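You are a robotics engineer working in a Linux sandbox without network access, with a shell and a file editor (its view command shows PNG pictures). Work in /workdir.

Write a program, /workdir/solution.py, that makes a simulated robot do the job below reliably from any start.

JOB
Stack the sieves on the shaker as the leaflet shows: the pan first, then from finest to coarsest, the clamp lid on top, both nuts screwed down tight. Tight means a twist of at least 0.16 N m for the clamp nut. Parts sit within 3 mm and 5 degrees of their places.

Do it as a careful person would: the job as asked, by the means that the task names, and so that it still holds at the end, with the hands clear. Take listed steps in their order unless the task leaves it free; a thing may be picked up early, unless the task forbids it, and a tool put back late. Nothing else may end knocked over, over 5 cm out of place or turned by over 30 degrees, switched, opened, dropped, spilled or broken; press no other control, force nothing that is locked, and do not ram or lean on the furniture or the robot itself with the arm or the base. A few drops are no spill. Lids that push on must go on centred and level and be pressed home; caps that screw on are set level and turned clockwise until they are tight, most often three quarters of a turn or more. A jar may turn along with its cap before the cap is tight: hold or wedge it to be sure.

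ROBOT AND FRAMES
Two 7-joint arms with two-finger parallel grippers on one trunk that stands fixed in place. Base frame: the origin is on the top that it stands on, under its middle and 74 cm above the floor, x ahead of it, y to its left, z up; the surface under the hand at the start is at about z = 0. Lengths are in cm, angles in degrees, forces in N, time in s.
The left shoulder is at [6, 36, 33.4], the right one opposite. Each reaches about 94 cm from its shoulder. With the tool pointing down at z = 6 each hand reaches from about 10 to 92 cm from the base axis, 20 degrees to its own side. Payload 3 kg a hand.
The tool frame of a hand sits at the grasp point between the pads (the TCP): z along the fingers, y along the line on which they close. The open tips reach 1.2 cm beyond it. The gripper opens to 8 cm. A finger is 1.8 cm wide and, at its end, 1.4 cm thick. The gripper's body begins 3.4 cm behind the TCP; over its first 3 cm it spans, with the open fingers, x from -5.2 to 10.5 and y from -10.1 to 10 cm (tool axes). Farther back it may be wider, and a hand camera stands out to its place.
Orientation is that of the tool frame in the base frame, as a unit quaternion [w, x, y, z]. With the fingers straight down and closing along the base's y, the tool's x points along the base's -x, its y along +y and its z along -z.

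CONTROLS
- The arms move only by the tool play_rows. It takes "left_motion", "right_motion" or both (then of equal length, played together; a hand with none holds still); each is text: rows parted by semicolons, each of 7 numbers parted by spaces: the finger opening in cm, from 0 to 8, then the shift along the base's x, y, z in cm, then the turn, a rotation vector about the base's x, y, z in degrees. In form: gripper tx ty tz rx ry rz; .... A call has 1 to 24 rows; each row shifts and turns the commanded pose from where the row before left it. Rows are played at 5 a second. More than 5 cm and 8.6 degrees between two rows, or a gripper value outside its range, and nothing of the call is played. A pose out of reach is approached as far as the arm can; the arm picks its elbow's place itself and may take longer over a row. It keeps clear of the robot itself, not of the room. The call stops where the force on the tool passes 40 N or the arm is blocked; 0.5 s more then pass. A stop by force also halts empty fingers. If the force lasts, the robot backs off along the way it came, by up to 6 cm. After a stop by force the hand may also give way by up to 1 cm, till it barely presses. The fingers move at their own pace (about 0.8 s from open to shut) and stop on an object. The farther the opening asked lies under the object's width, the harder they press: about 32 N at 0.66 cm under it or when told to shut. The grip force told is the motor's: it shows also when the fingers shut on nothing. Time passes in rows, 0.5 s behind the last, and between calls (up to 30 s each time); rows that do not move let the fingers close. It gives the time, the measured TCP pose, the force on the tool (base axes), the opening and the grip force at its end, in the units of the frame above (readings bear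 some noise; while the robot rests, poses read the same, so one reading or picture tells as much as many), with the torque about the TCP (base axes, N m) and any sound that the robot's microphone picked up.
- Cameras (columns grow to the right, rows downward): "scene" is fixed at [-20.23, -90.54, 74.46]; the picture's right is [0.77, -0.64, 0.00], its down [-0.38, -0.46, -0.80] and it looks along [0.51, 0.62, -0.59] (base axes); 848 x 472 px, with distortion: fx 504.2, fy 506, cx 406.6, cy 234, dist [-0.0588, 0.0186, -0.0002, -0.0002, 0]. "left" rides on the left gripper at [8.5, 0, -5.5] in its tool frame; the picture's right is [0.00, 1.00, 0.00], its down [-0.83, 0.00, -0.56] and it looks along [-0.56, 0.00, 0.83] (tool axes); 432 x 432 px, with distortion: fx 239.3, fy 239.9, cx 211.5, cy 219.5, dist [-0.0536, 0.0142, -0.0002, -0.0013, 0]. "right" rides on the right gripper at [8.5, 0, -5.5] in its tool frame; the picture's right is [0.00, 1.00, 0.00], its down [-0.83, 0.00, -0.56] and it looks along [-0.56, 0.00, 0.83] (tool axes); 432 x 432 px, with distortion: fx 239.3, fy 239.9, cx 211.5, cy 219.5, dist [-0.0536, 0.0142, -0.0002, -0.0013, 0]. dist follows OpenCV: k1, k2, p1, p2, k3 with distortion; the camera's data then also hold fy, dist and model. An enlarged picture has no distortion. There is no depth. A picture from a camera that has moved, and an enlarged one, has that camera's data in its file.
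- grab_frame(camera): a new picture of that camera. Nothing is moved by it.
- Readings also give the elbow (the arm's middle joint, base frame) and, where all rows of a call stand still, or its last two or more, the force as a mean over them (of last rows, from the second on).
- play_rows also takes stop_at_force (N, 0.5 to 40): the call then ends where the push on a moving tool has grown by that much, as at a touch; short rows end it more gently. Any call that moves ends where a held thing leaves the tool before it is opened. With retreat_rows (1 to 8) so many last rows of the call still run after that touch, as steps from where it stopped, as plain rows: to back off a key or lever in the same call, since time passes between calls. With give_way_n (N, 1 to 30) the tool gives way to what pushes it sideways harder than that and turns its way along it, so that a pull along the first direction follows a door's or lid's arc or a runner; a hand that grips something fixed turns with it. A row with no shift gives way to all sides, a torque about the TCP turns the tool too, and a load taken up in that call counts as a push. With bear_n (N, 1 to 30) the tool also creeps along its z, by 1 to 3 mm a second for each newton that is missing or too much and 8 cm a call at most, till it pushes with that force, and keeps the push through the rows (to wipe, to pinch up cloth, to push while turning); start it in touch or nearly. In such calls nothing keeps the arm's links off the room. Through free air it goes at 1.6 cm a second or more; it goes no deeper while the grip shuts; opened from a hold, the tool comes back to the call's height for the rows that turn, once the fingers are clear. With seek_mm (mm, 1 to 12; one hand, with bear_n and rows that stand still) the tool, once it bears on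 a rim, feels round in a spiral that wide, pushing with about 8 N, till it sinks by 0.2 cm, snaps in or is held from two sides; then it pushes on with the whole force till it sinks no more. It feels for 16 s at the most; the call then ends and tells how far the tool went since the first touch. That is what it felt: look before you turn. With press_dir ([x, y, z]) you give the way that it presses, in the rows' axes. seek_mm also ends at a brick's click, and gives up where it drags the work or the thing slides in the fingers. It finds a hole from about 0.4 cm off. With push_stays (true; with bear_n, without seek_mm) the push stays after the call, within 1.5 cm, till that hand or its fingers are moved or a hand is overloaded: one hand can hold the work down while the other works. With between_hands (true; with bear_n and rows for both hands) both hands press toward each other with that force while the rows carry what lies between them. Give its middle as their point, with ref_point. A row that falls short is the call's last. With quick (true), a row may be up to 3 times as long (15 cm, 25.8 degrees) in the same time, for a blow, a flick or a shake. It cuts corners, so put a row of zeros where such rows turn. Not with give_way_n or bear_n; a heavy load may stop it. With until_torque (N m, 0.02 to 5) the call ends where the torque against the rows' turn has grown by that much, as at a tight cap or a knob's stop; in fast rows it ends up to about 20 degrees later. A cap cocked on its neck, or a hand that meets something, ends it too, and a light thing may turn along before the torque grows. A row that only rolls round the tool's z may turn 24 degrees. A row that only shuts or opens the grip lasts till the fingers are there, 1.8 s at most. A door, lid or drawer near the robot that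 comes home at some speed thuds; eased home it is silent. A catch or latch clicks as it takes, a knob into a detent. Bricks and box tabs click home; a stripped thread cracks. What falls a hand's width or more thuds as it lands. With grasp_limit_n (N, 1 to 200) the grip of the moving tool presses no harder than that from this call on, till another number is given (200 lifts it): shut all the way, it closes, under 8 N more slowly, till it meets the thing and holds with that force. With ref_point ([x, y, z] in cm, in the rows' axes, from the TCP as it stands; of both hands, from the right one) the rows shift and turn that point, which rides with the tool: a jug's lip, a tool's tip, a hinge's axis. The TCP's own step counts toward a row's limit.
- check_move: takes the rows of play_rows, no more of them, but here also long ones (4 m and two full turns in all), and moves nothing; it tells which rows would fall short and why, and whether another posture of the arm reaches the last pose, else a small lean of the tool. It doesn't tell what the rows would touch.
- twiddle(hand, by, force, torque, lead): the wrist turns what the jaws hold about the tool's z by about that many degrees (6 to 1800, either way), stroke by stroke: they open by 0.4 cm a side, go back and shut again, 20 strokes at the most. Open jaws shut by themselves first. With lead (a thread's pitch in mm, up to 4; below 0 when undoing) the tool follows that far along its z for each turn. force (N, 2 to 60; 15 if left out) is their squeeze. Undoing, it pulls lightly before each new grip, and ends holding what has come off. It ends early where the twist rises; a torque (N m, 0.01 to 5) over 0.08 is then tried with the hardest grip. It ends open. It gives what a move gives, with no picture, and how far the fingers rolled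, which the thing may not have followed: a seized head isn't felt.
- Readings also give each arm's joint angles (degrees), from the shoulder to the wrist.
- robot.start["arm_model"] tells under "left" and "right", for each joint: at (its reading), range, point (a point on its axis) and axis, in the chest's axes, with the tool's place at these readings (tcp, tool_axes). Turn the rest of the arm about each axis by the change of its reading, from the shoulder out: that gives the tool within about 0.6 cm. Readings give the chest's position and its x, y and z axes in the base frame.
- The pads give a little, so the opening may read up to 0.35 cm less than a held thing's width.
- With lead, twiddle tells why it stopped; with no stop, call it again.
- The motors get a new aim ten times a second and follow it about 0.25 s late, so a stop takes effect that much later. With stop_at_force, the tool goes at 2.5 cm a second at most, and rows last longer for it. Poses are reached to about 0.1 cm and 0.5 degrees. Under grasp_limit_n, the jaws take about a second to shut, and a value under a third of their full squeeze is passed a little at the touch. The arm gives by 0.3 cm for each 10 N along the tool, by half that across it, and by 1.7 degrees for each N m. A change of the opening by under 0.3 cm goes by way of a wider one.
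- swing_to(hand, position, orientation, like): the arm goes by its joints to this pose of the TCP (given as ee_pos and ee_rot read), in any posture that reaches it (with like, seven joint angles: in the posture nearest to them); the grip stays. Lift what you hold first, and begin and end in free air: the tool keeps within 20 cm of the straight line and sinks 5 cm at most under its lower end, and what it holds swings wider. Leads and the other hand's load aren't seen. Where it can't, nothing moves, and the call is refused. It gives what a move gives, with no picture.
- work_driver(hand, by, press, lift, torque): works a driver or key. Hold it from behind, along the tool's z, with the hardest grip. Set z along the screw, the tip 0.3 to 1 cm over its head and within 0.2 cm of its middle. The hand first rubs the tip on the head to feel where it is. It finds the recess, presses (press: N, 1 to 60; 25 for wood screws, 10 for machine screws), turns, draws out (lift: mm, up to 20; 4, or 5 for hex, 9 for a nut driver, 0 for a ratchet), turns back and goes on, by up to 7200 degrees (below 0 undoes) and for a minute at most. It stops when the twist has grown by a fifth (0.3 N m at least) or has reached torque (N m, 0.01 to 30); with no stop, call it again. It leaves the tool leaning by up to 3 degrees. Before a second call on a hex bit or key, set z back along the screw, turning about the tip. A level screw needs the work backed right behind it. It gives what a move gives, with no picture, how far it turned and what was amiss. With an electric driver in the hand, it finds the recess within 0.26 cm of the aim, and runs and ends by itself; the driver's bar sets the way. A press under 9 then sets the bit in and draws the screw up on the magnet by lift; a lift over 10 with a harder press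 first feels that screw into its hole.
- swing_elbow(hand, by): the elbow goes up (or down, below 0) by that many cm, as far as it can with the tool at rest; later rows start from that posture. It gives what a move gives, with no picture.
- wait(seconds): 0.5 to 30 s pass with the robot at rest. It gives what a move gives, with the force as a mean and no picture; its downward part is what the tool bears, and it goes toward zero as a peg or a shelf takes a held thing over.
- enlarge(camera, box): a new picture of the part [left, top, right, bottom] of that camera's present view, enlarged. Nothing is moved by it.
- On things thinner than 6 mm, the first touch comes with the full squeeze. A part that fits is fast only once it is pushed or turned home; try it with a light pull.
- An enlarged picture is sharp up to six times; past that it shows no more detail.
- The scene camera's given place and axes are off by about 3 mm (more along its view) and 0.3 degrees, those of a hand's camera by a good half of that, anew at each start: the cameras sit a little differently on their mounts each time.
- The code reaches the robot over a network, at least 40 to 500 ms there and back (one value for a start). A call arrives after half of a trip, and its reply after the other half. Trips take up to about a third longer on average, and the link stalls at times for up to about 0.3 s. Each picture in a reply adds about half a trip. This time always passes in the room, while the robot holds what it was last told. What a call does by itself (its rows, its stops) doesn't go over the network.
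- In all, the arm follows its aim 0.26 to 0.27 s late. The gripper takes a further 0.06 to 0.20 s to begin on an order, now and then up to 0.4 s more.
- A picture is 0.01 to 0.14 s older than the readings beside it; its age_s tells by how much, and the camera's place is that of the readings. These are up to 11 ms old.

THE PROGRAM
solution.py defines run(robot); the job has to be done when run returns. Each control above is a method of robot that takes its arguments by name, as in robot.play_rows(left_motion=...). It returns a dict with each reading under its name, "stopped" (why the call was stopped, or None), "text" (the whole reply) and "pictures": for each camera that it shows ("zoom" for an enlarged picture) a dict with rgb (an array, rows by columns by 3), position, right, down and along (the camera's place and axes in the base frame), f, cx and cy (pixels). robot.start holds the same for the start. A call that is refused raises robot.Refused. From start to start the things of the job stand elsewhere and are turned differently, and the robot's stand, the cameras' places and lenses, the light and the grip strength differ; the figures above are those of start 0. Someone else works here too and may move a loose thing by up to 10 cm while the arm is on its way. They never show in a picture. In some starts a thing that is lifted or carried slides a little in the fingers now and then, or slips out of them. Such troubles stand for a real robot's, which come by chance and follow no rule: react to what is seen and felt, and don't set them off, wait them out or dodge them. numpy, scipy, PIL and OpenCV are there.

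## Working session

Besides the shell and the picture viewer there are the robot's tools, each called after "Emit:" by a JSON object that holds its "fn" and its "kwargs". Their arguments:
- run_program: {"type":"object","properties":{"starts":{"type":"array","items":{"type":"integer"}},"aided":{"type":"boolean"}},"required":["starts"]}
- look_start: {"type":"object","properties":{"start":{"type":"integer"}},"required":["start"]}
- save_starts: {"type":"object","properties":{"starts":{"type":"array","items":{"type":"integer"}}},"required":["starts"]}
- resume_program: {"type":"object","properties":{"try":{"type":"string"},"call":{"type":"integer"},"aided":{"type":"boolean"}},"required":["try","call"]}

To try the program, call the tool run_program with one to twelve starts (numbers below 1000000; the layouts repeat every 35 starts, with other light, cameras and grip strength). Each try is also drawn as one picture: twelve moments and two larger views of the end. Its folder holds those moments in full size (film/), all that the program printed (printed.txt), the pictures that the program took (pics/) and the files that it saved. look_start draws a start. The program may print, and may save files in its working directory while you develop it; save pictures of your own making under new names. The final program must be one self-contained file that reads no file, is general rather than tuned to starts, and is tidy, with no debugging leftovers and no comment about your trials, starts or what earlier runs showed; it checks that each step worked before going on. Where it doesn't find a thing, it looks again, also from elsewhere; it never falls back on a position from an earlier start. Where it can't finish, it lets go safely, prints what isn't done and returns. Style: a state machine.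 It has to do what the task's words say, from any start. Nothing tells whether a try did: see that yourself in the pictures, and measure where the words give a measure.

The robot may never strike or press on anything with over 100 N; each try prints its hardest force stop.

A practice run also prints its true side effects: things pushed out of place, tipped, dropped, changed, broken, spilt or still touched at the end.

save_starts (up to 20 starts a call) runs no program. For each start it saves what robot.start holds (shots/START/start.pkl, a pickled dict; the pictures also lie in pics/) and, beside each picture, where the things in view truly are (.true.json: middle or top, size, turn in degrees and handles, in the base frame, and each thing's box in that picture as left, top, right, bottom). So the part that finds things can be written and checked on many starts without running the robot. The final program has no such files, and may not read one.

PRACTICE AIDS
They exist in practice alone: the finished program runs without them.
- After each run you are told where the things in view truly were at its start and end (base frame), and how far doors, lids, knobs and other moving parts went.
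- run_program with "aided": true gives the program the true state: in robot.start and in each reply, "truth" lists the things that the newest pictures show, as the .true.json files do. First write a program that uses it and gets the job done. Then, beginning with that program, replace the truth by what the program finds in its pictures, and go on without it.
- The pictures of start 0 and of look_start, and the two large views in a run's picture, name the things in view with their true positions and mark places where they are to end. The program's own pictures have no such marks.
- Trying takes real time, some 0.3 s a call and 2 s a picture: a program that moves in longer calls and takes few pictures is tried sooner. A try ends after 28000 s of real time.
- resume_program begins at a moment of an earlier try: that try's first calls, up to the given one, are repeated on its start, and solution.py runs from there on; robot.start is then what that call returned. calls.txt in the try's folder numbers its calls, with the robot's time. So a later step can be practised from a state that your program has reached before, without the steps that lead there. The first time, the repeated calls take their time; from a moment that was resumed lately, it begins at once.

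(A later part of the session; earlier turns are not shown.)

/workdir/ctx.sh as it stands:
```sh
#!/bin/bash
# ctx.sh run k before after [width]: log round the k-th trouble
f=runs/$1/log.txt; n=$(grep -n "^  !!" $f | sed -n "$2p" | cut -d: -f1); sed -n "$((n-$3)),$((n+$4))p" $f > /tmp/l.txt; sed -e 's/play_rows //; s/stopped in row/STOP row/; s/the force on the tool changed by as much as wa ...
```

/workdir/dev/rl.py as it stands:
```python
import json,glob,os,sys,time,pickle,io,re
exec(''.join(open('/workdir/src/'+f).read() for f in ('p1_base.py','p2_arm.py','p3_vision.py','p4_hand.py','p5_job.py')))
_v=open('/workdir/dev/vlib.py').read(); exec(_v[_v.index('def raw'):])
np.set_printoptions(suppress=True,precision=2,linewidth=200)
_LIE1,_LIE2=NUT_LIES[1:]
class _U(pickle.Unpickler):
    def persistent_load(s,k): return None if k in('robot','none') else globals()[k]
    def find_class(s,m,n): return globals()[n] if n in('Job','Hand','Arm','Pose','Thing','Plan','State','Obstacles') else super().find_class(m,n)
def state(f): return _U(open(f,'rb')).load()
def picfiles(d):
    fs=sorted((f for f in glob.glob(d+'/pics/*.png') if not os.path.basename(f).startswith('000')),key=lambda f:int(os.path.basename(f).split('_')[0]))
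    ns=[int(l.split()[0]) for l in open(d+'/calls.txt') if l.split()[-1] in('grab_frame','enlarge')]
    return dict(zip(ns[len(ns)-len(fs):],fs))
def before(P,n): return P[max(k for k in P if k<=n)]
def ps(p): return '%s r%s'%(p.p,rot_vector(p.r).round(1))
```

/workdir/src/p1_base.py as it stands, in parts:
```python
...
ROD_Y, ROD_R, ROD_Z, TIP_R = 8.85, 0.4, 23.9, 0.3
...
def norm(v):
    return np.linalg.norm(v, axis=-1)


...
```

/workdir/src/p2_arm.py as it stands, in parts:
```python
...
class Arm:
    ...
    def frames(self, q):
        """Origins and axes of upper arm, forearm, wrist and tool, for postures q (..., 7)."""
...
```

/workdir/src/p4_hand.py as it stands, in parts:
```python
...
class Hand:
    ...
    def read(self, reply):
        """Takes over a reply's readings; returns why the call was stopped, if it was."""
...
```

```bash
cd /workdir && ./ctx.sh 042_start39 2 28 26 300
```

```text
 #482 812s swing_to r p[35.11,1.07,28.83] F[-0.1,0.0,-1.5] T[0.05,0.01,-0.01] w3.54 q[52,-10,0,137,0,53,-26] 
 fit feel_grip NUT [35.38 1.02 26.32] moved [ 0.22 -0.01 -0.55] tilt 1.1 yaw -120 q 0.86
 grip [-0.02 0.01 1.98] [ 0.24 0.1 -0.16] w 3.54 score 0
START_NUT begins after call 484
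 #485 815s r {'F': 6} p[34.98,1.16,27.35] F[0.0,0.7,-0.7] T[0.0,0.01,0.0] w3.54 q[52,-9,0,138,0,51,-26]   err [-0.04 0.02 -0.02] [-0.16 -0.32 0.21]
 fit feel_grip NUT [35.25 1.14 24.8 ] moved [ 0.2 0.01 -0.56] tilt 1.3 yaw -120 q 0.80
 grip [-0.02 0.01 1.98] [ 0.24 0.1 -0.16] w 3.54 score 0
 #488 818s r p[35.01,1.16,26.41] F[0.1,-0.3,-0.4] T[0.02,0.01,0.02] w3.54 q[52,-8,0,138,1,50,-26]   err [-0.02 0.02 0.01] [ 0.22 0.28 -0.25]
 #489 818s r p[35.0,1.16,26.43] F[0.3,0.3,-0.8] T[-0.01,0.02,-0.03] w3.54 q[52,-8,0,138,1,50,-26]   err [-0.02 0.01 0.02] [ 0.13 0.17 -0.15]
 #490 819s r p[35.04,1.08,26.41] F[-0.1,-0.8,-0.8] T[0.06,0.01,0.0] w3.54 q[52,-8,0,138,0,50,-26]   err [ 0.02 -0.07 -0. ] [-0.29 -0.03 0.33]
 #491 820s r p[35.04,1.08,26.41] F[-0.6,0.0,-0.9] T[-0.02,-0.01,0.0] w3.54 q[52,-8,0,138,0,50,-26]   err [ 0.01 -0.04 0. ] [-0.12 0.05 0.14]
 #492 821s r p[34.99,1.17,26.4] F[0.1,0.3,-0.3] T[-0.01,-0.04,0.03] w3.54 q[52,-8,0,139,1,49,-26]   err [-0.04 0.05 -0.01] [ 0.33 -0.33 -0.35]
 #493 822s r p[35.11,1.19,26.35] F[1.5,0.6,0.0] T[-0.01,-0.02,0.02] w3.54 q[51,-8,0,138,0,50,-26]   err [ 0.1 0.04 -0.05] [-0.45 0.37 -0.15]
 #494 823s r p[35.02,1.14,26.5] F[0.1,0.5,-0.6] T[0.03,0.01,-0.02] w3.54 q[52,-8,0,139,1,49,-26]   err [-0.04 -0.02 0.12] [ 0.47 -0.33 0.33]
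 #495 823s r p[35.01,1.16,26.33] F[0.9,-0.2,-0.2] T[-0.04,-0.01,0.01] w3.54 q[51,-8,0,138,0,50,-26]   err [-0.02 0.02 -0.11] [-0.34 0.17 -0.18]
 #496 827s r {'bear_n': 4,'seek_mm': 3} p[34.84,1.31,25.6] F[0.1,1.2,-0.6] T[-0.1,-0.03,0.03] w3.54 q[51,-7,1,139,1,48,-26] ['the right tool went since the first touch: [-0.18,0.14,-0.71]','STOP row 6 : it sank and bears again,or is held from two sides; the commanded pose is now the measured one']
 #497 828s r p[35.03,1.11,26.45] F[-0.2,0.4,0.3] T[-0.03,0.01,0.02] w3.54 q[51,-8,1,138,1,50,-26]   err [ 0. -0.03 0.05] [-0.04 0.06 -0.09]
 #498 833s r {'bear_n': 4,'seek_mm': 5} p[34.83,1.27,25.64] F[-0.8,0.0,0.4] T[0.03,-0.03,0.04] w3.54 q[51,-7,1,139,1,48,-26] ['the right tool went since the first touch: [-0.18,0.17,-0.72]','STOP row 6 : it sank and bears again,or is held from two sides; the commanded pose is now the measured one']
 !! start_nut Trouble('the nut does not go onto its rod')
RECOVER begins after call 498
 #500 835s r {'F': 15} p[34.83,1.27,25.64] F[0.2,-0.9,0.1] T[0.0,0.0,0.02] w3.54 q[51,-7,1,139,1,48,-26] ["STOP row 2 : force  err [ 0. 0. -5.28] [0. 0. 0.]
CARRY begins after call 500
 #501 836s swing_to r p[34.82,1.25,25.63] F[1.4,-0.1,-0.9] T[-0.04,0.02,-0.02] w3.55 q[51,-7,1,139,0,48,-28] ['stopped : the force on the tool passed its limit at 44 N (the readings are from after the stop); the commanded pose is now the measured one']
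 !! carry Trouble('the right arm was stopped (stopped : the force on the tool passed its limit at 44 N (the readings are from after the stop); the commanded pose is now the measured one)')
RECOVER begins after call 501
 #503 838s r {'F': 15} p[34.82,1.25,25.63] F[0.9,0.1,-0.6] T[-0.05,-0.01,0.04] w3.55 q[51,-7,1,139,0,48,-28] ["STOP row 2 : force  err [ 0. 0. -5.29] [0.01 0.16 0. ]
CARRY begins after call 503
 #504 840s swing_to r p[34.86,1.37,25.67] F[-2.1,-1.4,0.0] T[0.0,0.02,-0.02] w3.61 q[51,-8,1,140,1,47,-27] ['stopped : the force on the tool passed its limit at 43 N (the readings are from after the stop); the commanded pose is now the measured one']
 !! carry Trouble('the right arm was stopped (stopped : the force on the tool passed its limit at 43 N (the readings are from after the stop); the commanded pose is now the measured one)')
RECOVER begins after call 504
 #506 842s r {'F': 15} p[34.87,1.34,25.82] F[-0.8,-0.3,-1.3] T[-0.02,-0.02,0.0] w3.53 q[51,-8,2,140,1,47,-27] ["STOP row 2 : force  err [ 0.01 -0.03 -5.1 ] [ 0.07 -0.09 -0. ]
CARRY begins after call 506
 #507 843s swing_to r p[38.94,1.03,28.64] F[1.3,-0.9,1.6] T[0.03,0.09,0.01] w0.0 q[49,-9,0,138,-3,43,-40] ['heard: thud','stopped : the held thing left the tool; the commanded pose is now the measured one']
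 !! carry Trouble('the right arm was stopped (stopped : the held thing left the tool; the commanded pose is now the measured one)')
RECOVER begins after call 507
 #509 847s r p[38.84,1.07,28.62] F[-0.9,0.0,-0.6] T[0.02,-0.01,0.02] w5.57 q[49,-9,0,138,-2,43,-40] 
 #510 848s r {'F': 15} p[38.91,1.07,30.97] F[-0.3,-0.3,0.0] T[-0.02,-0.02,-0.01] w5.57 q[49,-11,0,137,-2,47,-40]   err [0.07 0. 0.05] [-0.01 -0.01 0.16]
SURVEY begins after call 510
 #511 850s swing_to r p[46.78,-10.71,51.92] F[0.0,0.2,-1.7] T[-0.01,-0.02,0.02] w5.57 q[32,-17,0,111,-1,81,-27] 
 #512 852s swing_to r p[39.24,-26.63,70.77] F[-0.8,0.7,-0.2] T[0.01,-0.03,0.03] w5.57 q[17,-24,0,86,-1,115,-13] 
 #513 853s swing_to r p[18.17,-36.02,81.64] F[-0.1,-0.1,-0.7] T[-0.02,0.02,0.01] w5.57 q[1,-30,0,60,0,150,0] 
```

```bash
cd /workdir && ./ctx.sh 042_start52 1 22 6 200 | sed 's/ q\[[^]]*\]//'; ./ctx.sh 042_start41 1 10 3 200;  ./ctx.sh 042_start44 1 10 3 200; grep -c "leant" runs/04[12]*/log.txt runs/029*/log.txt | grep -v ":0"
```

```text
 #162 203s l p[35.94,41.86,2.83] F[-0.3,-0.2,1.1] T[0.08,0.05,0.03] w0.45 
 fit feel_grip SIEVE [33.42 46.34 0.3 ] moved [ 0.07 -0.03 0.32] tilt 2.1 yaw 30 q 0.76
 grip [-1.02 5.1 2.35] [-0.49 -2.09 -0.34] w 0.45 score 0
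 #165 207s l p[35.87,41.96,11.94] F[-0.5,-0.4,-1.9] T[-0.1,-0.03,0.0] w0.45   err [-0.09 0.05 0.06] [-0.2 0.08 0.15]
 fit feel_grip SIEVE [33.38 46.44 9.38] moved [0. 0. 0.] tilt 2.1 yaw 30 q 0.82
 grip [-1.02 5.1 2.35] [-0.49 -2.09 -0.34] w 0.45 score 0
 pick [33.39 46.38 0. ] r[ 0. 0. 30.]
CARRY begins after call 167
 #168 210s swing_to l p[55.09,18.12,34.84] F[0.4,-0.2,-0.8] T[-0.03,0.03,0.04] w0.45 
 #169 212s swing_to l p[29.84,5.05,29.76] F[-0.2,-0.3,-2.2] T[0.04,0.05,-0.01] w0.45 
 fit feel_grip SIEVE [35. 5.2 27.1] moved [-0.05 0.11 -0.19] tilt 0.2 yaw -90 q 0.65
 grip [-0.99 5.06 2.56] [ 0.11 -0.15 -0.05] w 0.45 score 0
SEAT begins after call 171
 #172 214s l p[30.01,4.84,29.57] F[0.8,-0.7,-1.4] T[0.02,0.05,-0.01] w0.45   err [ 0.02 -0.08 -0.02] [-0.12 0.11 0.05]
 #173 222s l {'F': 8} p[29.97,5.03,13.29] F[-0.6,0.0,-0.3] T[0.03,0.06,0.04] w0.45   err [-0.02 0.11 -0.03] [ 0.14 -0.3 0.05]
 fit feel_grip SIEVE [35.06 5.12 10.62] moved [0. 0. 0.] tilt 0.3 yaw -90 q 0.68
 grip [-0.99 5.06 2.56] [ 0.11 -0.15 -0.05] w 0.45 score 0
 #176 224s l p[29.96,4.87,12.48] F[-2.6,2.8,0.1] T[-0.4,-0.25,-0.05] w0.45 ['STOP row 3 : the force on the tool passed its limit at 40 N (the readings are from after the stop)
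 !! seat Trouble('the left hand did not get through: the force on the tool passed its limit at 40 N (the readings are from after the stop)')
RECOVER begins after call 176
 #178 234s l {'F': 15} p[29.94,4.83,30.93] F[-0.1,0.6,-2.1] T[0.0,0.1,0.01] w0.45   err [-0.02 -0.02 0.06] [0. 0. 0.]
CARRY begins after call 178
 #179 236s swing_to l p[41.95,6.86,34.62] F[0.5,-0.2,-1.2] T[-0.03,0.02,0.01] w0.45 
 #180 238s swing_to l p[55.67,21.1,42.08] F[-0.4,0.9,-1.6] T[-0.01,-0.07,0.03] w0.45 


GRASP begins after call 371
 fit aim NUT [ 30.92 -15.52 0.01] moved [-0.01 -0.03 0.01] tilt 0.1 yaw -25 q 0.71
 #375 500s r {'F': 5} p[30.97,-15.45,1.78] F[0.5,-0.2,0.3] T[-0.04,0.03,0.03] w5.5 q[112,33,-51,156,88,25,4] ['head pan,tilt: [13.7,65.3]']  err [-0.03 -0.01 -0.1 ] [-0.06 -0.35 -0.26]
 #376 502s r p[30.96,-15.45,1.78] F[0.7,0.2,0.5] T[0.03,0.0,0.01] w3.73 q[112,33,-51,156,88,25,3] ['head pan,tilt: [13.7,65.3]']
 fit feel_grip NUT [ 30.95 -15.48 -0.02] moved [0. 0. 0.] tilt 0.1 yaw -25 q 0.70
 grip [-0.02 0.02 1.8 ] [0.09 0.34 0.19] w 3.73 score 0
 #379 506s r p[30.94,-15.47,10.88] F[0.2,0.2,0.6] T[0.02,0.02,0.0] w3.7 q[151,26,-96,165,57,31,26] ['head pan,tilt: [13.7,65.3]']  err [-0.04 0.01 -0.02] [-0.22 0.25 -0.37]
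 fit feel_grip NUT [ 31.28 -15.67 7.95] moved [ 0.38 -0.16 -1.11] tilt 17.0 yaw -26 q 0.80
 !! grasp Trouble('the nut does not lie in the fingers as it should')
 pick [ 30.92 -15.52 0. ] r[ 0. 0. -25.2]
RECOVER begins after call 381
 #383 511s r {'F': 15} p[30.96,-15.4,13.07] F[0.7,-1.1,-0.1] T[-0.03,0.0,0.02] w3.7 q[157,33,-104,165,57,39,26] ['head pan,tilt: [13.7,65.3]']

  err [ 0.01 -0.03 0.05] [ 0.17 -0.39 -0.35]
 #298 391s l {'F': 5} p[33.53,-24.99,2.91] F[-1.2,0.1,0.3] T[0.01,0.03,0.01] w3.04 q[62,46,3,97,-4,37,23]   err [ 0.13 -0.09 0.02] [-0.12 0.1 0.12]
 #299 391s l p[33.38,-24.94,2.92] F[0.1,0.1,-0.2] T[0.02,0.0,-0.02] w3.04 q[63,46,3,97,-4,37,23]   err [-0.02 -0.04 0.03] [-0.12 0.1 0.12]
 #300 393s l p[33.37,-24.9,2.9] F[0.3,-0.8,-0.7] T[-0.05,-0.07,-0.02] w0.36 q[63,46,3,97,-4,37,23] 
 fit feel_grip SIEVE [ 29.67 -28.39 0.1 ] moved [-0.12 0.15 0.1 ] tilt 0.1 yaw -45 q 0.81
 grip [ 0.15 -5.09 2.81] [ 0.02 -0.42 0.28] w 0.36 score 0
 #303 397s l p[33.43,-25.08,11.83] F[-0.7,0.2,-0.4] T[-0.01,-0.01,0.03] w0.0 q[62,36,4,99,-4,44,23]   err [-0.02 -0.15 -0.06] [-0.05 0. 0.1 ]
 !! grasp Trouble('the sieve with wires 11.1 mm apart is not in the fingers')
 pick [ 29.84 -28.55 0. ] r[ 0. 0. -45.]
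RECOVER begins after call 305
 #307 402s l p[33.44,-25.08,11.81] F[0.1,0.4,-0.4] T[0.01,-0.03,0.03] w3.01 q[62,36,4,99,-4,44,23] 

runs/042_start40/log.txt:3
runs/042_start45/log.txt:7
```

```bash
cd /workdir && grep -h -o "\['[a-z ]*" runs/04[12]*/log.txt runs/029*/log.txt | sort | uniq -c | sort -rn | head -20; grep "leant" runs/04[12]*/log.txt runs/029*/log.txt runs/02[78]*/log.txt | sed -e 's/F\[.*\] w/ w/; s/runs\///; s/log.txt: *//' | cut -c1-220 | head -40
```

```text
    867 ['head pan
    318 ['stops so far
    209 ['fingers rolled
     55 ['the right tool went since the first touch
     13 ['the left tool went since the first touch
     10 ['the right wrist leant on something
      9 ['stopped in row 
      2 ['stopped 
      1 ['left hand out of reach
      1 ['heard
042_start40/#235 322s play_rows r {'stop_at_force': 8} p[33.51, 28.47, 6.45]  w3.03 q[64, 47, 3, 89, -3, 44, -156] ['the right wrist leant on something, up to 6 N']
042_start40/#238 325s play_rows r {'stop_at_force': 5} p[33.31, 28.81, 6.3]  w3.03 q[64, 47, 3, 89, -3, 44, -156] ['the right wrist leant on something, up to 21 N', 'stopped in row 3 (right hand): the arm was blocked (ha
042_start40/#240 329s play_rows r {'stop_at_force': 15} p[33.35, 28.72, 13.04]  w3.03 q[63, 40, 5, 90, -4, 50, -156] ['the right wrist leant on something, up to 5 N']
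042_start45/#230 316s play_rows r {'stop_at_force': 5} p[25.32, 33.91, 2.91]  w3.02 q[66, 57, 6, 77, 22, 51, 70] ['the right wrist leant on something, up to 13 N']
042_start45/#231 317s play_rows r  p[25.41, 34.19, 2.93]  w3.02 q[66, 58, 6, 75, 22, 51, 70] ['the right wrist leant on something, up to 13 N']
042_start45/#232 318s play_rows r  p[25.37, 34.13, 2.94]  w3.02 q[66, 58, 6, 76, 22, 51, 70] ['the right wrist leant on something, up to 20 N']
042_start45/#233 319s play_rows r  p[25.49, 34.14, 2.79]  w3.02 q[66, 58, 6, 75, 21, 52, 70] ['the right wrist leant on something, up to 29 N']
042_start45/#234 320s play_rows r  p[25.49, 34.18, 2.86]  w0.46 q[66, 58, 6, 75, 21, 51, 70] ['the right wrist leant on something, up to 20 N']
042_start45/#237 323s play_rows r  p[25.3, 33.93, 3.14]  w0.43 q[66, 57, 6, 76, 21, 52, 70] ['the right wrist leant on something, up to 29 N', 'stopped in row 3 (right hand): the arm was blocked; the commanded pose is no
042_start45/#239 329s play_rows r {'stop_at_force': 15} p[25.19, 33.98, 13.11]  w0.43 q[66, 47, 6, 79, 20, 59, 74] ['the right wrist leant on something, up to 8 N']
```

```bash
cd /workdir && grep "^   #17[36] " runs/042_start52/log.txt | cut -c1-170; cat > dev/near.py <<'EOF'
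exec(open('dev/rl.py').read())
def near(run,st,name,q,w=0.4,top=3):
    job,_,_=state(sorted(glob.glob('runs/%s/st_%04d_*'%(run,st)))[0]); h=job.hands[name]; arm=h.arm; q=np.array(q,float)
    F=arm.frames(q); mirror=np.array([1,arm.side,1,1]); sh=h.shaker
    print(run,name,q,'tool',F[3][0],'shaker',sh.p)
    res=[]
    for ln,(p,r),balls in zip(('upper','fore','wrist','hand'),F,(arm.UPPER_BALLS,arm.FORE_BALLS,arm.WRIST_BALLS,arm.HAND_BALLS)):
        for b in balls:
            c=p+r@(np.array(b)*mirror)[:3]
            for y in (ROD_Y,-ROD_Y):
                rod=sh([0,y,min(ROD_Z,c[2])]); res.append((norm(c-rod)-b[3]-ROD_R,ln,b,y,(rod-p)@r*mirror[:3]))
    for x in sorted(res,key=lambda x:x[0])[:top]: print('   %.2f'%x[0],*x[1:])
    for y in (ROD_Y,-ROD_Y):
        print('   tip',y,*[(ln,(sh([0,y,ROD_Z])-p)@r*mirror[:3]) for ln,(p,r) in zip(('fore','wrist','hand'),F[1:])])
if __name__=='__main__':
    near('042_start40',230,'right',[64,47,3,89,-3,44,-156])
    near('042_start45',240-1,'right',[66,58,6,76,22,51,70]) if 0 else None
EOF
ls runs/042_start45/st_02[23]* runs/042_start52/st_017*; python dev/near.py
```

```text
   #173 222s play_rows l {'stop_at_force': 8} p[29.97, 5.03, 13.29] F[-0.6, 0.0, -0.3] T[0.03, 0.06, 0.04] w0.45 q[47, 4, 9, 145, -17, 51, -21] 
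   #176 224s play_rows l  p[29.96, 4.87, 12.48] F[-2.6, 2.8, 0.1] T[-0.4, -0.25, -0.05] w0.45 q[47, 6, 9, 144, -17, 50, -20] ['stopped in row 3 (left hand): the force on 
runs/042_start45/st_0222_approach.pkl
runs/042_start45/st_0222_choose.pkl
runs/042_start45/st_0227_grasp.pkl
runs/042_start45/st_0237_recover.pkl
runs/042_start45/st_0239_carry.pkl
runs/042_start52/st_0171_seat.pkl
runs/042_start52/st_0176_recover.pkl
runs/042_start52/st_0178_carry.pkl
042_start40 right [  64.   47.    3.   89.   -3.   44. -156.] tool [33.94 28.36  6.4 ] shaker [35.09  9.98  0.02]
   -0.05 fore [0, 0, 0, 5.2] 8.85 [ 1.91 -4.54  2.56]
   1.43 wrist [-4.4, 0, 0, 5] 8.85 [-0.4  -4.54  3.16]
   2.20 hand [-1.2, np.float64(8.4), -8.2, 2.1] 8.85 [-5.83  7.59 -8.21]
   tip 8.85 ('fore', array([ 1.91, -4.54,  2.56])) ('wrist', array([-0.4 , -4.54,  3.16])) ('hand', array([ -5.82,   7.56, -17.54]))
   tip -8.85 ('fore', array([ 13.69, -11.13,  -8.89])) ('wrist', array([ 16.02, -11.13,   3.11])) ('hand', array([-18.15,  20.27, -17.59]))
```

```bash
cd /workdir && wc -l src/*.py && cat mk.sh && cat src/p1_base.py && cat src/p2_arm.py
```

```text
  113 src/p1_base.py
  196 src/p2_arm.py
  367 src/p3_vision.py
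  128 src/p4_hand.py
  703 src/p5_job.py
 1507 total
#!/bin/bash
# mk.sh [extra files]: build solution.py
cd /workdir; cat src/p1_base.py src/p2_arm.py src/p3_vision.py src/p4_hand.py src/p5_job.py "$@" > solution.py; python -c "import solution" 
"""Stack the pan and the sieves on the shaker, fit the clamp lid and screw both nuts tight.

The program is a state machine (class Job).  It finds the things with the hand cameras by
fitting edge models to the pictures, plans the arms' ways in joint space, and checks every
step by touch and by sight.  Lengths are in cm, angles in degrees, the frame is the base's.
"""
import itertools
from dataclasses import dataclass, replace
from enum import Enum

import cv2
import numpy as np
from scipy.optimize import least_squares
from scipy.sparse.csgraph import dijkstra
from scipy.spatial.transform import Rotation

# ---------------------------------------------------------------- the things' dimensions
# Each thing's frame has its origin in the middle of its underside, with z up.
SIEVE_R, SIEVE_INNER_R, SIEVE_H = 5.32, 5.0, 3.8     # the pan is shaped like a sieve
SKIRT_R, SKIRT_H = 4.85, 0.8                         # the part that nests in the one below
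BAND_Z = (1.4, 3.25)                                 # the coloured band round a sieve
DECK_HALF, DECK_Z = (6.48, 10.5), 5.1                # the shaker; its rods lie on its y axis
HOUSING_HALF, HOUSING_Z = (7.8, 12.3), 3.7
RING_R, RING_Z = (5.0, 5.725), 6.07
ROD_Y, ROD_R, ROD_Z, TIP_R = 8.85, 0.4, 23.9, 0.3
LID_DISC_Z, BAR_Z, BAR_HALF = 1.06, 1.97, 1.4        # the lid; its bar lies on its x axis
HOLE_R, KNOB_HALF, KNOB_Z = 0.54, (2.4, 1.1), 4.2
NUT_R, NUT_LOBE, NUT_BORE_R = 1.75, 0.21, 0.47
NUT_COLLAR_R, NUT_COLLAR_H, NUT_H = 1.1, 0.55, 2.0
NUT_SIDE_R, THREAD_PITCH = 1.7, 0.125                # on its side, a nut stands on two lobes
LEAFLET_HALF, LEAFLET_TOP = 21.0, (15.3, 26.5)
BRACKET_X, BRACKET_SIZE = -2.0, (9.7, 2.7, 9.0)      # the plate that carries the robot's mast

Z = np.array([0.0, 0.0, 1.0])
DOWN = np.diag([-1.0, 1.0, -1.0])                    # the tool with its fingers straight down


# ---------------------------------------------------------------- frames
def _turns(degrees, i, j):
    a = np.radians(np.asarray(degrees, float))
    m = np.broadcast_to(np.eye(3), a.shape + (3, 3)).copy()
    m[..., i, i] = m[..., j, j] = np.cos(a)
    m[..., j, i], m[..., i, j] = np.sin(a), -np.sin(a)
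    return m


def rot_y(degrees):
    return _turns(degrees, 2, 0)


def rot_z(degrees):
    return _turns(degrees, 0, 1)


def rot(vector):
    return Rotation.from_rotvec(vector, degrees=True).as_matrix()


def rot_vector(matrix):
    return Rotation.from_matrix(matrix).as_rotvec(degrees=True)


def wrap(degrees, period=360):
    return (degrees + period / 2) % period - period / 2


def norm(v):
    return np.linalg.norm(v, axis=-1)


def unit(v):
    return v / np.maximum(norm(v), 1e-9)[..., None]


@dataclass
class Pose:
    p: np.ndarray
    r: np.ndarray

    @staticmethod
    def upright(x, y, z=0.0, yaw=0.0):
        return Pose(np.array([x, y, z], float), rot_z(yaw))

    def __mul__(self, other):
        return Pose(self.p + self.r @ other.p, self.r @ other.r)

    def __call__(self, points):
        return np.asarray(points, float) @ self.r.T + self.p

    def inverse(self):
        return Pose(-self.p @ self.r, self.r.T)

    def raised(self, height):
        return Pose(self.p + height * Z, self.r)

    def turned(self, yaw):
        return Pose(self.p, rot_z(yaw) @ self.r)

    def nudged(self, step):
        """Shifted by step[:3] and turned by step[3:], both along its own axes."""
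        return self * Pose(np.asarray(step[:3], float), rot(step[3:]))

    @property
    def yaw(self):
        return np.degrees(np.arctan2(self.r[1, 0], self.r[0, 0]))

    @property
    def tilt(self):
        return np.degrees(np.arccos(min(1.0, abs(self.r[2, 2]))))


class Trouble(Exception):
    """A step did not work; the state machine decides what to do about it."""


# ---------------------------------------------------------------- arms and what is in their way
class Obstacles:
    """Upright cylinders and boxes on the table, and a limit to the right of the work."""

    def __init__(self, right_limit):
        self.right_limit = right_limit
        self.cylinders, self.boxes = [], []

    def cylinder(self, centre, radius, top):
        self.cylinders.append([centre[0], centre[1], radius, top])

    def box(self, pose, half):
        self.boxes.append((pose, np.array(half, float)))

    def room(self, points):
        """How far the points are from all but the table."""
        d = points[..., 1] - self.right_limit
        for x, y, radius, top in self.cylinders:
            side = np.hypot(points[..., 0] - x, points[..., 1] - y) - radius
            d = np.minimum(d, np.hypot(np.maximum(side, 0), np.maximum(points[..., 2] - top, 0)))
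        for pose, half in self.boxes:
            d = np.minimum(d, norm(np.maximum(np.abs((points - pose.p) @ pose.r) - half, 0)))
        return d

    def distance(self, points):
        return np.minimum(self.room(points), points[..., 2] + 0.3)


class Arm:
    """Kinematics and shape of one arm.  The left one is the mirror image of the right one."""

    UPPER, FORE, WRIST = np.array([[8.25, 0, 31.6], [-8.25, 0, 38.4], [-8.8, 0, 20.7]])
    PARKED = np.array([0.0, -30, 0, 60, 0, 150, 0])
    # Balls (x, y, z, radius) that cover the links, each in the frame of its link.
    UPPER_BALLS = [[2, 0, 24, 6.5], [8.25, 4, 31.6, 7], [8.25, -4, 31.6, 7]]
    FORE_BALLS = [[0, 0, -32, 6.5], [0, 0, -25, 6], [0, 5, -18, 5], [0, 8, -12, 4.3],
                  [0, 8.5, -6, 4.5], [0, 8.5, 0, 5.2], [0, 4, 0, 5.4], [0, 0, 0, 5.2]]
    WRIST_BALLS = [[-4.4, 0, 0, 5]] + [[-8.8, 0, z, 4.7] for z in (-3.5, 0, 3.5, 7)]
    HAND_BALLS = ([[x, y, z, 2.1] for y in np.linspace(-8.4, 8.4, 8)
                   for x, z in ((0, -5.3), (-1.2, -8.2), (1.2, -8.2))]
                  + [[0, -6.4, -12.5, 2.6], [-3.5, 0, -5.6, 2.3], [-3.5, 0, -7.5, 2.3],
                     [8.9, 0, -6.2, 2.2], [5.5, 0, -8, 1.5]])

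    def __init__(self, name, start):
        model = start["arm_model"][name]
        self.name = name
        self.side = 1 if name == "right" else -1
        self.shoulder = np.add(model["point"][1], start["chest position"])
        self.low, self.high = np.array(model["range"], float).T

    def frames(self, q):
        """Origins and axes of upper arm, forearm, wrist and tool, for postures q (..., 7)."""
        q = np.moveaxis(np.asarray(q, float), -1, 0)
        upper = rot_z(self.side * q[0]) @ rot_y(q[1]) @ rot_z(self.side * q[2])
        bent = upper @ rot_y(q[3])
        fore = bent @ rot_z(self.side * q[4])
        wrist = fore @ rot_y(q[5])
        centre = self.shoulder + upper @ self.UPPER + bent @ self.FORE
        return [(np.broadcast_to(self.shoulder, centre.shape), upper), (centre, fore),
                (centre, wrist), (centre + wrist @ self.WRIST, wrist @ rot_z(self.side * q[6]))]

    def tool(self, q):
        return Pose(*self.frames(q)[3])

    def margin(self, q):
        return np.minimum(q - self.low, self.high - q).min(-1)

    def postures(self, pose):
        """All postures that put the tool at the pose, for closely spaced angles of joint 7."""
        q7 = np.arange(self.low[6] + 3, self.high[6] - 2, 3.0)
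        wrist = pose.r @ rot_z(-self.side * q7)
        reach = pose.p - wrist @ self.WRIST - self.shoulder
        a, b = norm(self.UPPER), norm(self.FORE)
        kink = np.arctan2(*self.UPPER[::2]) - np.arctan2(*self.FORE[::2])
        found = []
        with np.errstate(invalid="ignore", divide="ignore"):
            q4 = np.degrees(kink + np.arccos((norm(reach) ** 2 - a * a - b * b) / (2 * a * b)))
            w = rot_y(-q4) @ self.UPPER + self.FORE
            m = np.einsum("nji,nj->ni", wrist, reach)
            spread = np.arccos(w[:, 2] / np.hypot(m[:, 0], m[:, 2]))
            for sign in (1, -1):
                q6 = wrap(np.degrees(np.arctan2(-m[:, 0], m[:, 2]) + sign * spread) - 70) + 70
                fore = wrist @ rot_y(-q6)
                n = np.einsum("nji,nj->ni", fore, reach)
                q5 = np.degrees(np.arctan2(-n[:, 1] / w[:, 0], n[:, 0] / w[:, 0]))
                upper = fore @ rot_z(-q5) @ rot_y(-q4)
                q1 = np.degrees(np.arctan2(upper[:, 1, 2], upper[:, 0, 2]))
                q2 = np.degrees(np.arccos(upper[:, 2, 2].clip(-1, 1)))
                q3 = np.degrees(np.arctan2(upper[:, 2, 1], -upper[:, 2, 0]))
                for turn, lean in ((0, q2), (180, -q2)):
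                    found.append(np.stack([self.side * wrap(q1 + turn), lean,
                                           self.side * wrap(q3 + turn), q4,
                                           self.side * q5, q6, q7], 1))
            q = np.vstack(found)
            return q[self.margin(q) > 2]

    def strain(self, q):
        """How far postures are from an easy one: elbow up, nothing twisted or near its end."""
        elbow = self.frames(q)[0][1] @ self.UPPER
        return (0.12 * np.maximum(0, 16 - self.margin(q)) + 0.006 * np.abs(q[..., 2])
                + 0.008 * np.abs(q[..., 4]) + 0.1 * np.maximum(0, 22 - elbow[..., 2])
                + 0.06 * np.maximum(0, 62 - q[..., 3]) + 0.04 * np.maximum(0, 5 - q[..., 5]))

    def nearest(self, pose, q):
        """The posture at the pose into which posture q goes over, or None."""
        options = self.postures(pose)
        if not len(options):
            return None
        change = np.abs(options - q)
        change[:, 0] = change[:, 2] = np.abs((options - q)[:, [0, 2]].sum(1))
        best = np.argmin(0.02 * norm(change) + 0.003 * norm(options - q) + self.strain(options))
        return options[best] if change[best].max() < 70 else None

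    def clearance(self, q, obstacles, extra=()):
        """Least gap between arm and obstacles; extra holds more balls, in the tool's frame."""
        mirror = [1, self.side, 1, 1]
        links = [np.multiply(balls, mirror) for balls in
                 (self.UPPER_BALLS, self.FORE_BALLS, self.WRIST_BALLS, self.HAND_BALLS)]
        links[3] = np.vstack([links[3], np.reshape(extra, (-1, 4))])
        centres = np.concatenate([p[..., None, :] + balls[:, :3] @ np.swapaxes(r, -1, -2)
                                  for (p, r), balls in zip(self.frames(q), links)], -2)
        radii = np.concatenate([balls[:, 3] for balls in links])
        gap = obstacles.distance(centres)
        own = centres[..., len(links[0]) + 2:, :] - self.shoulder
        column = np.hypot(np.hypot(own[..., 0], own[..., 1]), np.maximum(own[..., 2], 0)) - 7.5
        gap[..., len(links[0]) + 2:] = np.minimum(gap[..., len(links[0]) + 2:], column)
        return (gap - radii).min(-1)

    def best_posture(self, pose, obstacles, extra=(), gap=1.5):
        """The easiest posture at the pose that keeps the gap, and its strain; or None, inf."""
        q = self.postures(pose)
        if len(q):
            strain = self.strain(q)
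            order = np.argsort(strain)[:24]
            room = self.clearance(q[order], obstacles, extra)
            cost = np.where(room > gap, strain[order] + 0.4 * np.maximum(0, 4 - room), np.inf)
            if np.isfinite(cost.min()):
                return q[order[cost.argmin()]], cost.min()
        return None, np.inf

    def waypoints(self, start, goal):
        """Postures by way of which the arm may go from start to goal."""
        vias = [start, goal]
        for q in (start, goal):
            pose = self.tool(q)
            vias += [self.nearest(pose.raised(h), q) for h in (6, 13, 20, 27)]
            vias += [q + [0, lean, 0, bend, 0, 0, 0]
                     for lean, bend in ((0, -18), (0, -36), (-15, 0), (-15, -25))]
        for q1, (q2, q4), share in itertools.product(
                range(-40, 90, 20), ((-20, 160), (10, 135), (-35, 142), (-5, 122), (-15, 110)),
                (0.2, 0.8)):
            vias.append([q1, q2, 0, q4, 0, 180 - q2 - q4, start[6] + share * (goal - start)[6]])
        return np.array(vias[:2] + [q for q in vias[2:]
                                    if q is not None and self.margin(np.array(q)) > 3])

    def route(self, start, goal, obstacles, extra=(), max_tilt=180):
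        """Postures from start to goal with clear straight lines in joint space between them."""
        vias = self.waypoints(start, goal)
        room = self.clearance(vias, obstacles, extra)
        keep = (room > 2.5) | (np.arange(len(vias)) < 2)
        vias, room = vias[keep], room[keep]
        lengths = norm((vias[:, None] - vias) * [1, 1.3, 0.7, 1, 0.5, 0.5, 0.3]) + 10
        checked = set()
        for _ in range(400):
            total, before = dijkstra(lengths, indices=0, return_predecessors=True)
            if not np.isfinite(total[1]):
                break
            path = [1]
            while path[0] != 0:
                path.insert(0, before[path[0]])
            for i, j in zip(path, path[1:]):
                if (i, j) in checked:
                    continue
                q = np.linspace(vias[i], vias[j], 3 + int(np.abs(vias[i] - vias[j]).max() / 1.5))
                tilt = np.degrees(np.arccos(-self.frames(q)[3][1][:, 2, 2].clip(-1, 1)))
                needed = min(2.5, min(room[i], room[j]) - 0.2)
                if tilt.max() > max_tilt or self.clearance(q, obstacles, extra).min() < needed:
                    lengths[i, j] = lengths[j, i] = 0
                    break
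                checked.add((i, j))
            else:
                return vias[path]
        return None

    def legs(self, start, goal, bend):
        """A line in joint space, cut so that the tool strays little from a plain move."""
        for count in range(1, 16):
            stops = np.linspace(start, goal, 2 * count + 1)
            p, r = self.frames(stops)[3]
            turn = rot_vector(r[2::2] @ np.swapaxes(r[:-1:2], 1, 2))
            stray = rot_vector(rot(turn / 2) @ r[:-1:2] @ np.swapaxes(r[1::2], 1, 2))
            if norm(stray).max() < bend and norm(p[1::2] - (p[2::2] + p[:-1:2]) / 2).max() < 5:
                break
        return stops[2::2]
```

```bash
cd /workdir && cat src/p4_hand.py
```

```text
# ---------------------------------------------------------------- a hand
CARRY_TILT = 55             # how far the tool may lean while it carries something


def finger_balls(opening):
    return [[0, side * (opening / 2 + y), z, radius] for side in (1, -1)
            for y, z, radius in ((0.7, 0.3, 1.1), (1.5, -2.0, 1.5))]


class Hand:
    """One arm with its gripper and its camera."""

    def __init__(self, robot, name):
        self.robot, self.name = robot, name
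        self.arm = Arm(name, robot.start)
        self.order = 8.0                # the opening that is asked of the fingers
        self.drift = np.zeros(3), np.eye(3)     # from the readings' frame to the pictures'
        self.mount = np.zeros(6)        # how far the camera is off its given place
        self.shaker = None              # the shaker's pose as this arm measures it
        self.view = None                # the camera's last picture
        self.barrel = 0.0               # its lens's first coefficient of distortion
        self.read(robot.start)

    @property
    def pose(self):
        return Pose(self.reading.p + self.drift[0], self.drift[1] @ self.reading.r)

    def read(self, reply):
        """Takes over a reply's readings; returns why the call was stopped, if it was."""
        w, x, y, z = reply[f"{self.name}_ee_rot"]
        self.reading = Pose(np.array(reply[f"{self.name}_ee_pos"], float),
                            Rotation.from_quat([x, y, z, w]).as_matrix())
        self.q = np.array(reply[f"{self.name}_joint angles"], float)
        self.opening = reply[f"{self.name}_grip_width"]
        return reply.get("stopped")

    def wait(self, seconds=0.5):
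        self.read(self.robot.wait(seconds=seconds))

    def play(self, rows, **options):
        """Plays rows of shift and turn; returns why they were stopped, if they were."""
        text = ";".join(" ".join(f"{v:.4f}" for v in (self.order, *row)) for row in rows)
        return self.read(self.robot.play_rows(**{f"{self.name}_motion": text}, **options))

    def set_fingers(self, opening):
        self.order = opening
        self.play(np.zeros((4, 6)))

    def twiddle(self, degrees, torque):
        """Turns a nut along its thread, stroke by stroke; returns why that stopped, if it did."""
        stopped = self.read(self.robot.twiddle(hand=self.name, by=degrees, torque=torque,
                                               lead=10 * THREAD_PITCH * (1 if degrees > 0 else -1)))
        self.order = float(np.clip(self.opening, NUTS.opening, 8))
        return stopped

    def move(self, target, pace=2.0, **options):
        step = np.r_[target.p - self.pose.p, rot_vector(target.r @ self.pose.r.T)]
        count = int(np.clip(np.ceil(max(norm(step[:3]) / pace, norm(step[3:]) / 4)), 1, 24))
        return self.play([step / count] * count, **options)

    def go(self, target, **options):
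        """A straight move that is to touch nothing."""
        stopped = self.move(target, **options)
        if stopped or norm(target.p - self.pose.p) > 1.0:
            reason = stopped.split(": ", 1)[-1].split(";")[0] if stopped else "it fell short"
            raise Trouble(f"the {self.name} hand did not get through: {reason}")

    def settle(self, target, tolerance=0.06):
        """Goes to a pose close by as exactly as the joints' friction allows."""
        for share in (1.0, *[0.6] * 7):
            shift, turn = target.p - self.pose.p, rot_vector(target.r @ self.pose.r.T)
            if norm(shift * [1, 1, 0.5]) < tolerance and norm(turn) < 6 * tolerance:
                break
            self.go(Pose(self.pose.p + share * shift, rot(share * turn) @ self.pose.r), pace=0.5)

    def swing(self, goal, obstacles, load=()):
        """Goes to a posture, round the obstacles; load holds balls that cover what it carries."""
        carrying = len(load) > 0
        extra = [*finger_balls(self.opening), *load]
        path = self.arm.route(self.q, goal, obstacles, extra, CARRY_TILT if carrying else 180)
        if path is None:
            raise Trouble(f"the {self.name} arm finds no free way")
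        for start, end in zip(path, path[1:]):
            for q in self.arm.legs(start, end, 2.5 if carrying else 12):
                self.hop(q)

    def hop(self, q, cuts=2):
        """One swing of the joints.  If it is refused, shorter ones are tried, then a plain move."""
        pose = self.arm.tool(q)
        x, y, z, w = Rotation.from_matrix(pose.r).as_quat()
        try:
            reply = self.robot.swing_to(hand=self.name, position=pose.p.tolist(),
                                        orientation=[w, x, y, z], like=q.tolist())
        except self.robot.Refused:
            if cuts:
                for stop in np.linspace(self.q, q, 4)[1:]:
                    self.hop(stop, cuts - 1)
            else:
                self.go(pose, stop_at_force=15)
            return
        if stopped := self.read(reply):
            raise Trouble(f"the {self.name} arm was stopped ({stopped})")

    def look(self):
        self.wait()
        data = self.robot.grab_frame(camera=self.name)["pictures"][self.name]
        self.view = Picture(data, self.mount, self.opening)
        self.drift = self.view.tool.p - self.reading.p, self.view.tool.r @ self.reading.r.T
        self.barrel = data["dist"][0]
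        return self.view

    def zoom(self, point, radius):
        """An enlarged part of the last view, round a ball."""
        view = self.view
        offset = view.project(point) - view.centre
        size = np.array(view.image.shape[1::-1])
        half = np.clip(1.08 * radius * view.scale(point) * np.hypot(1, norm(offset) / view.f),
                       size[0] / 12, size.min() / 2 - 1)
        middle = view.centre + offset * (1 + self.barrel * (norm(offset) / view.f) ** 2)
        middle = middle.clip(half, size - half)
        box = [int(v) for v in (*(middle - half), *(middle + half))]
        data = self.robot.enlarge(camera=self.name, box=box)["pictures"]["zoom"]
        return Picture(data, self.mount, self.opening)

    def close_up(self, shape, pose):
        return self.zoom(pose([0, 0, shape.middle]), shape.size)
```

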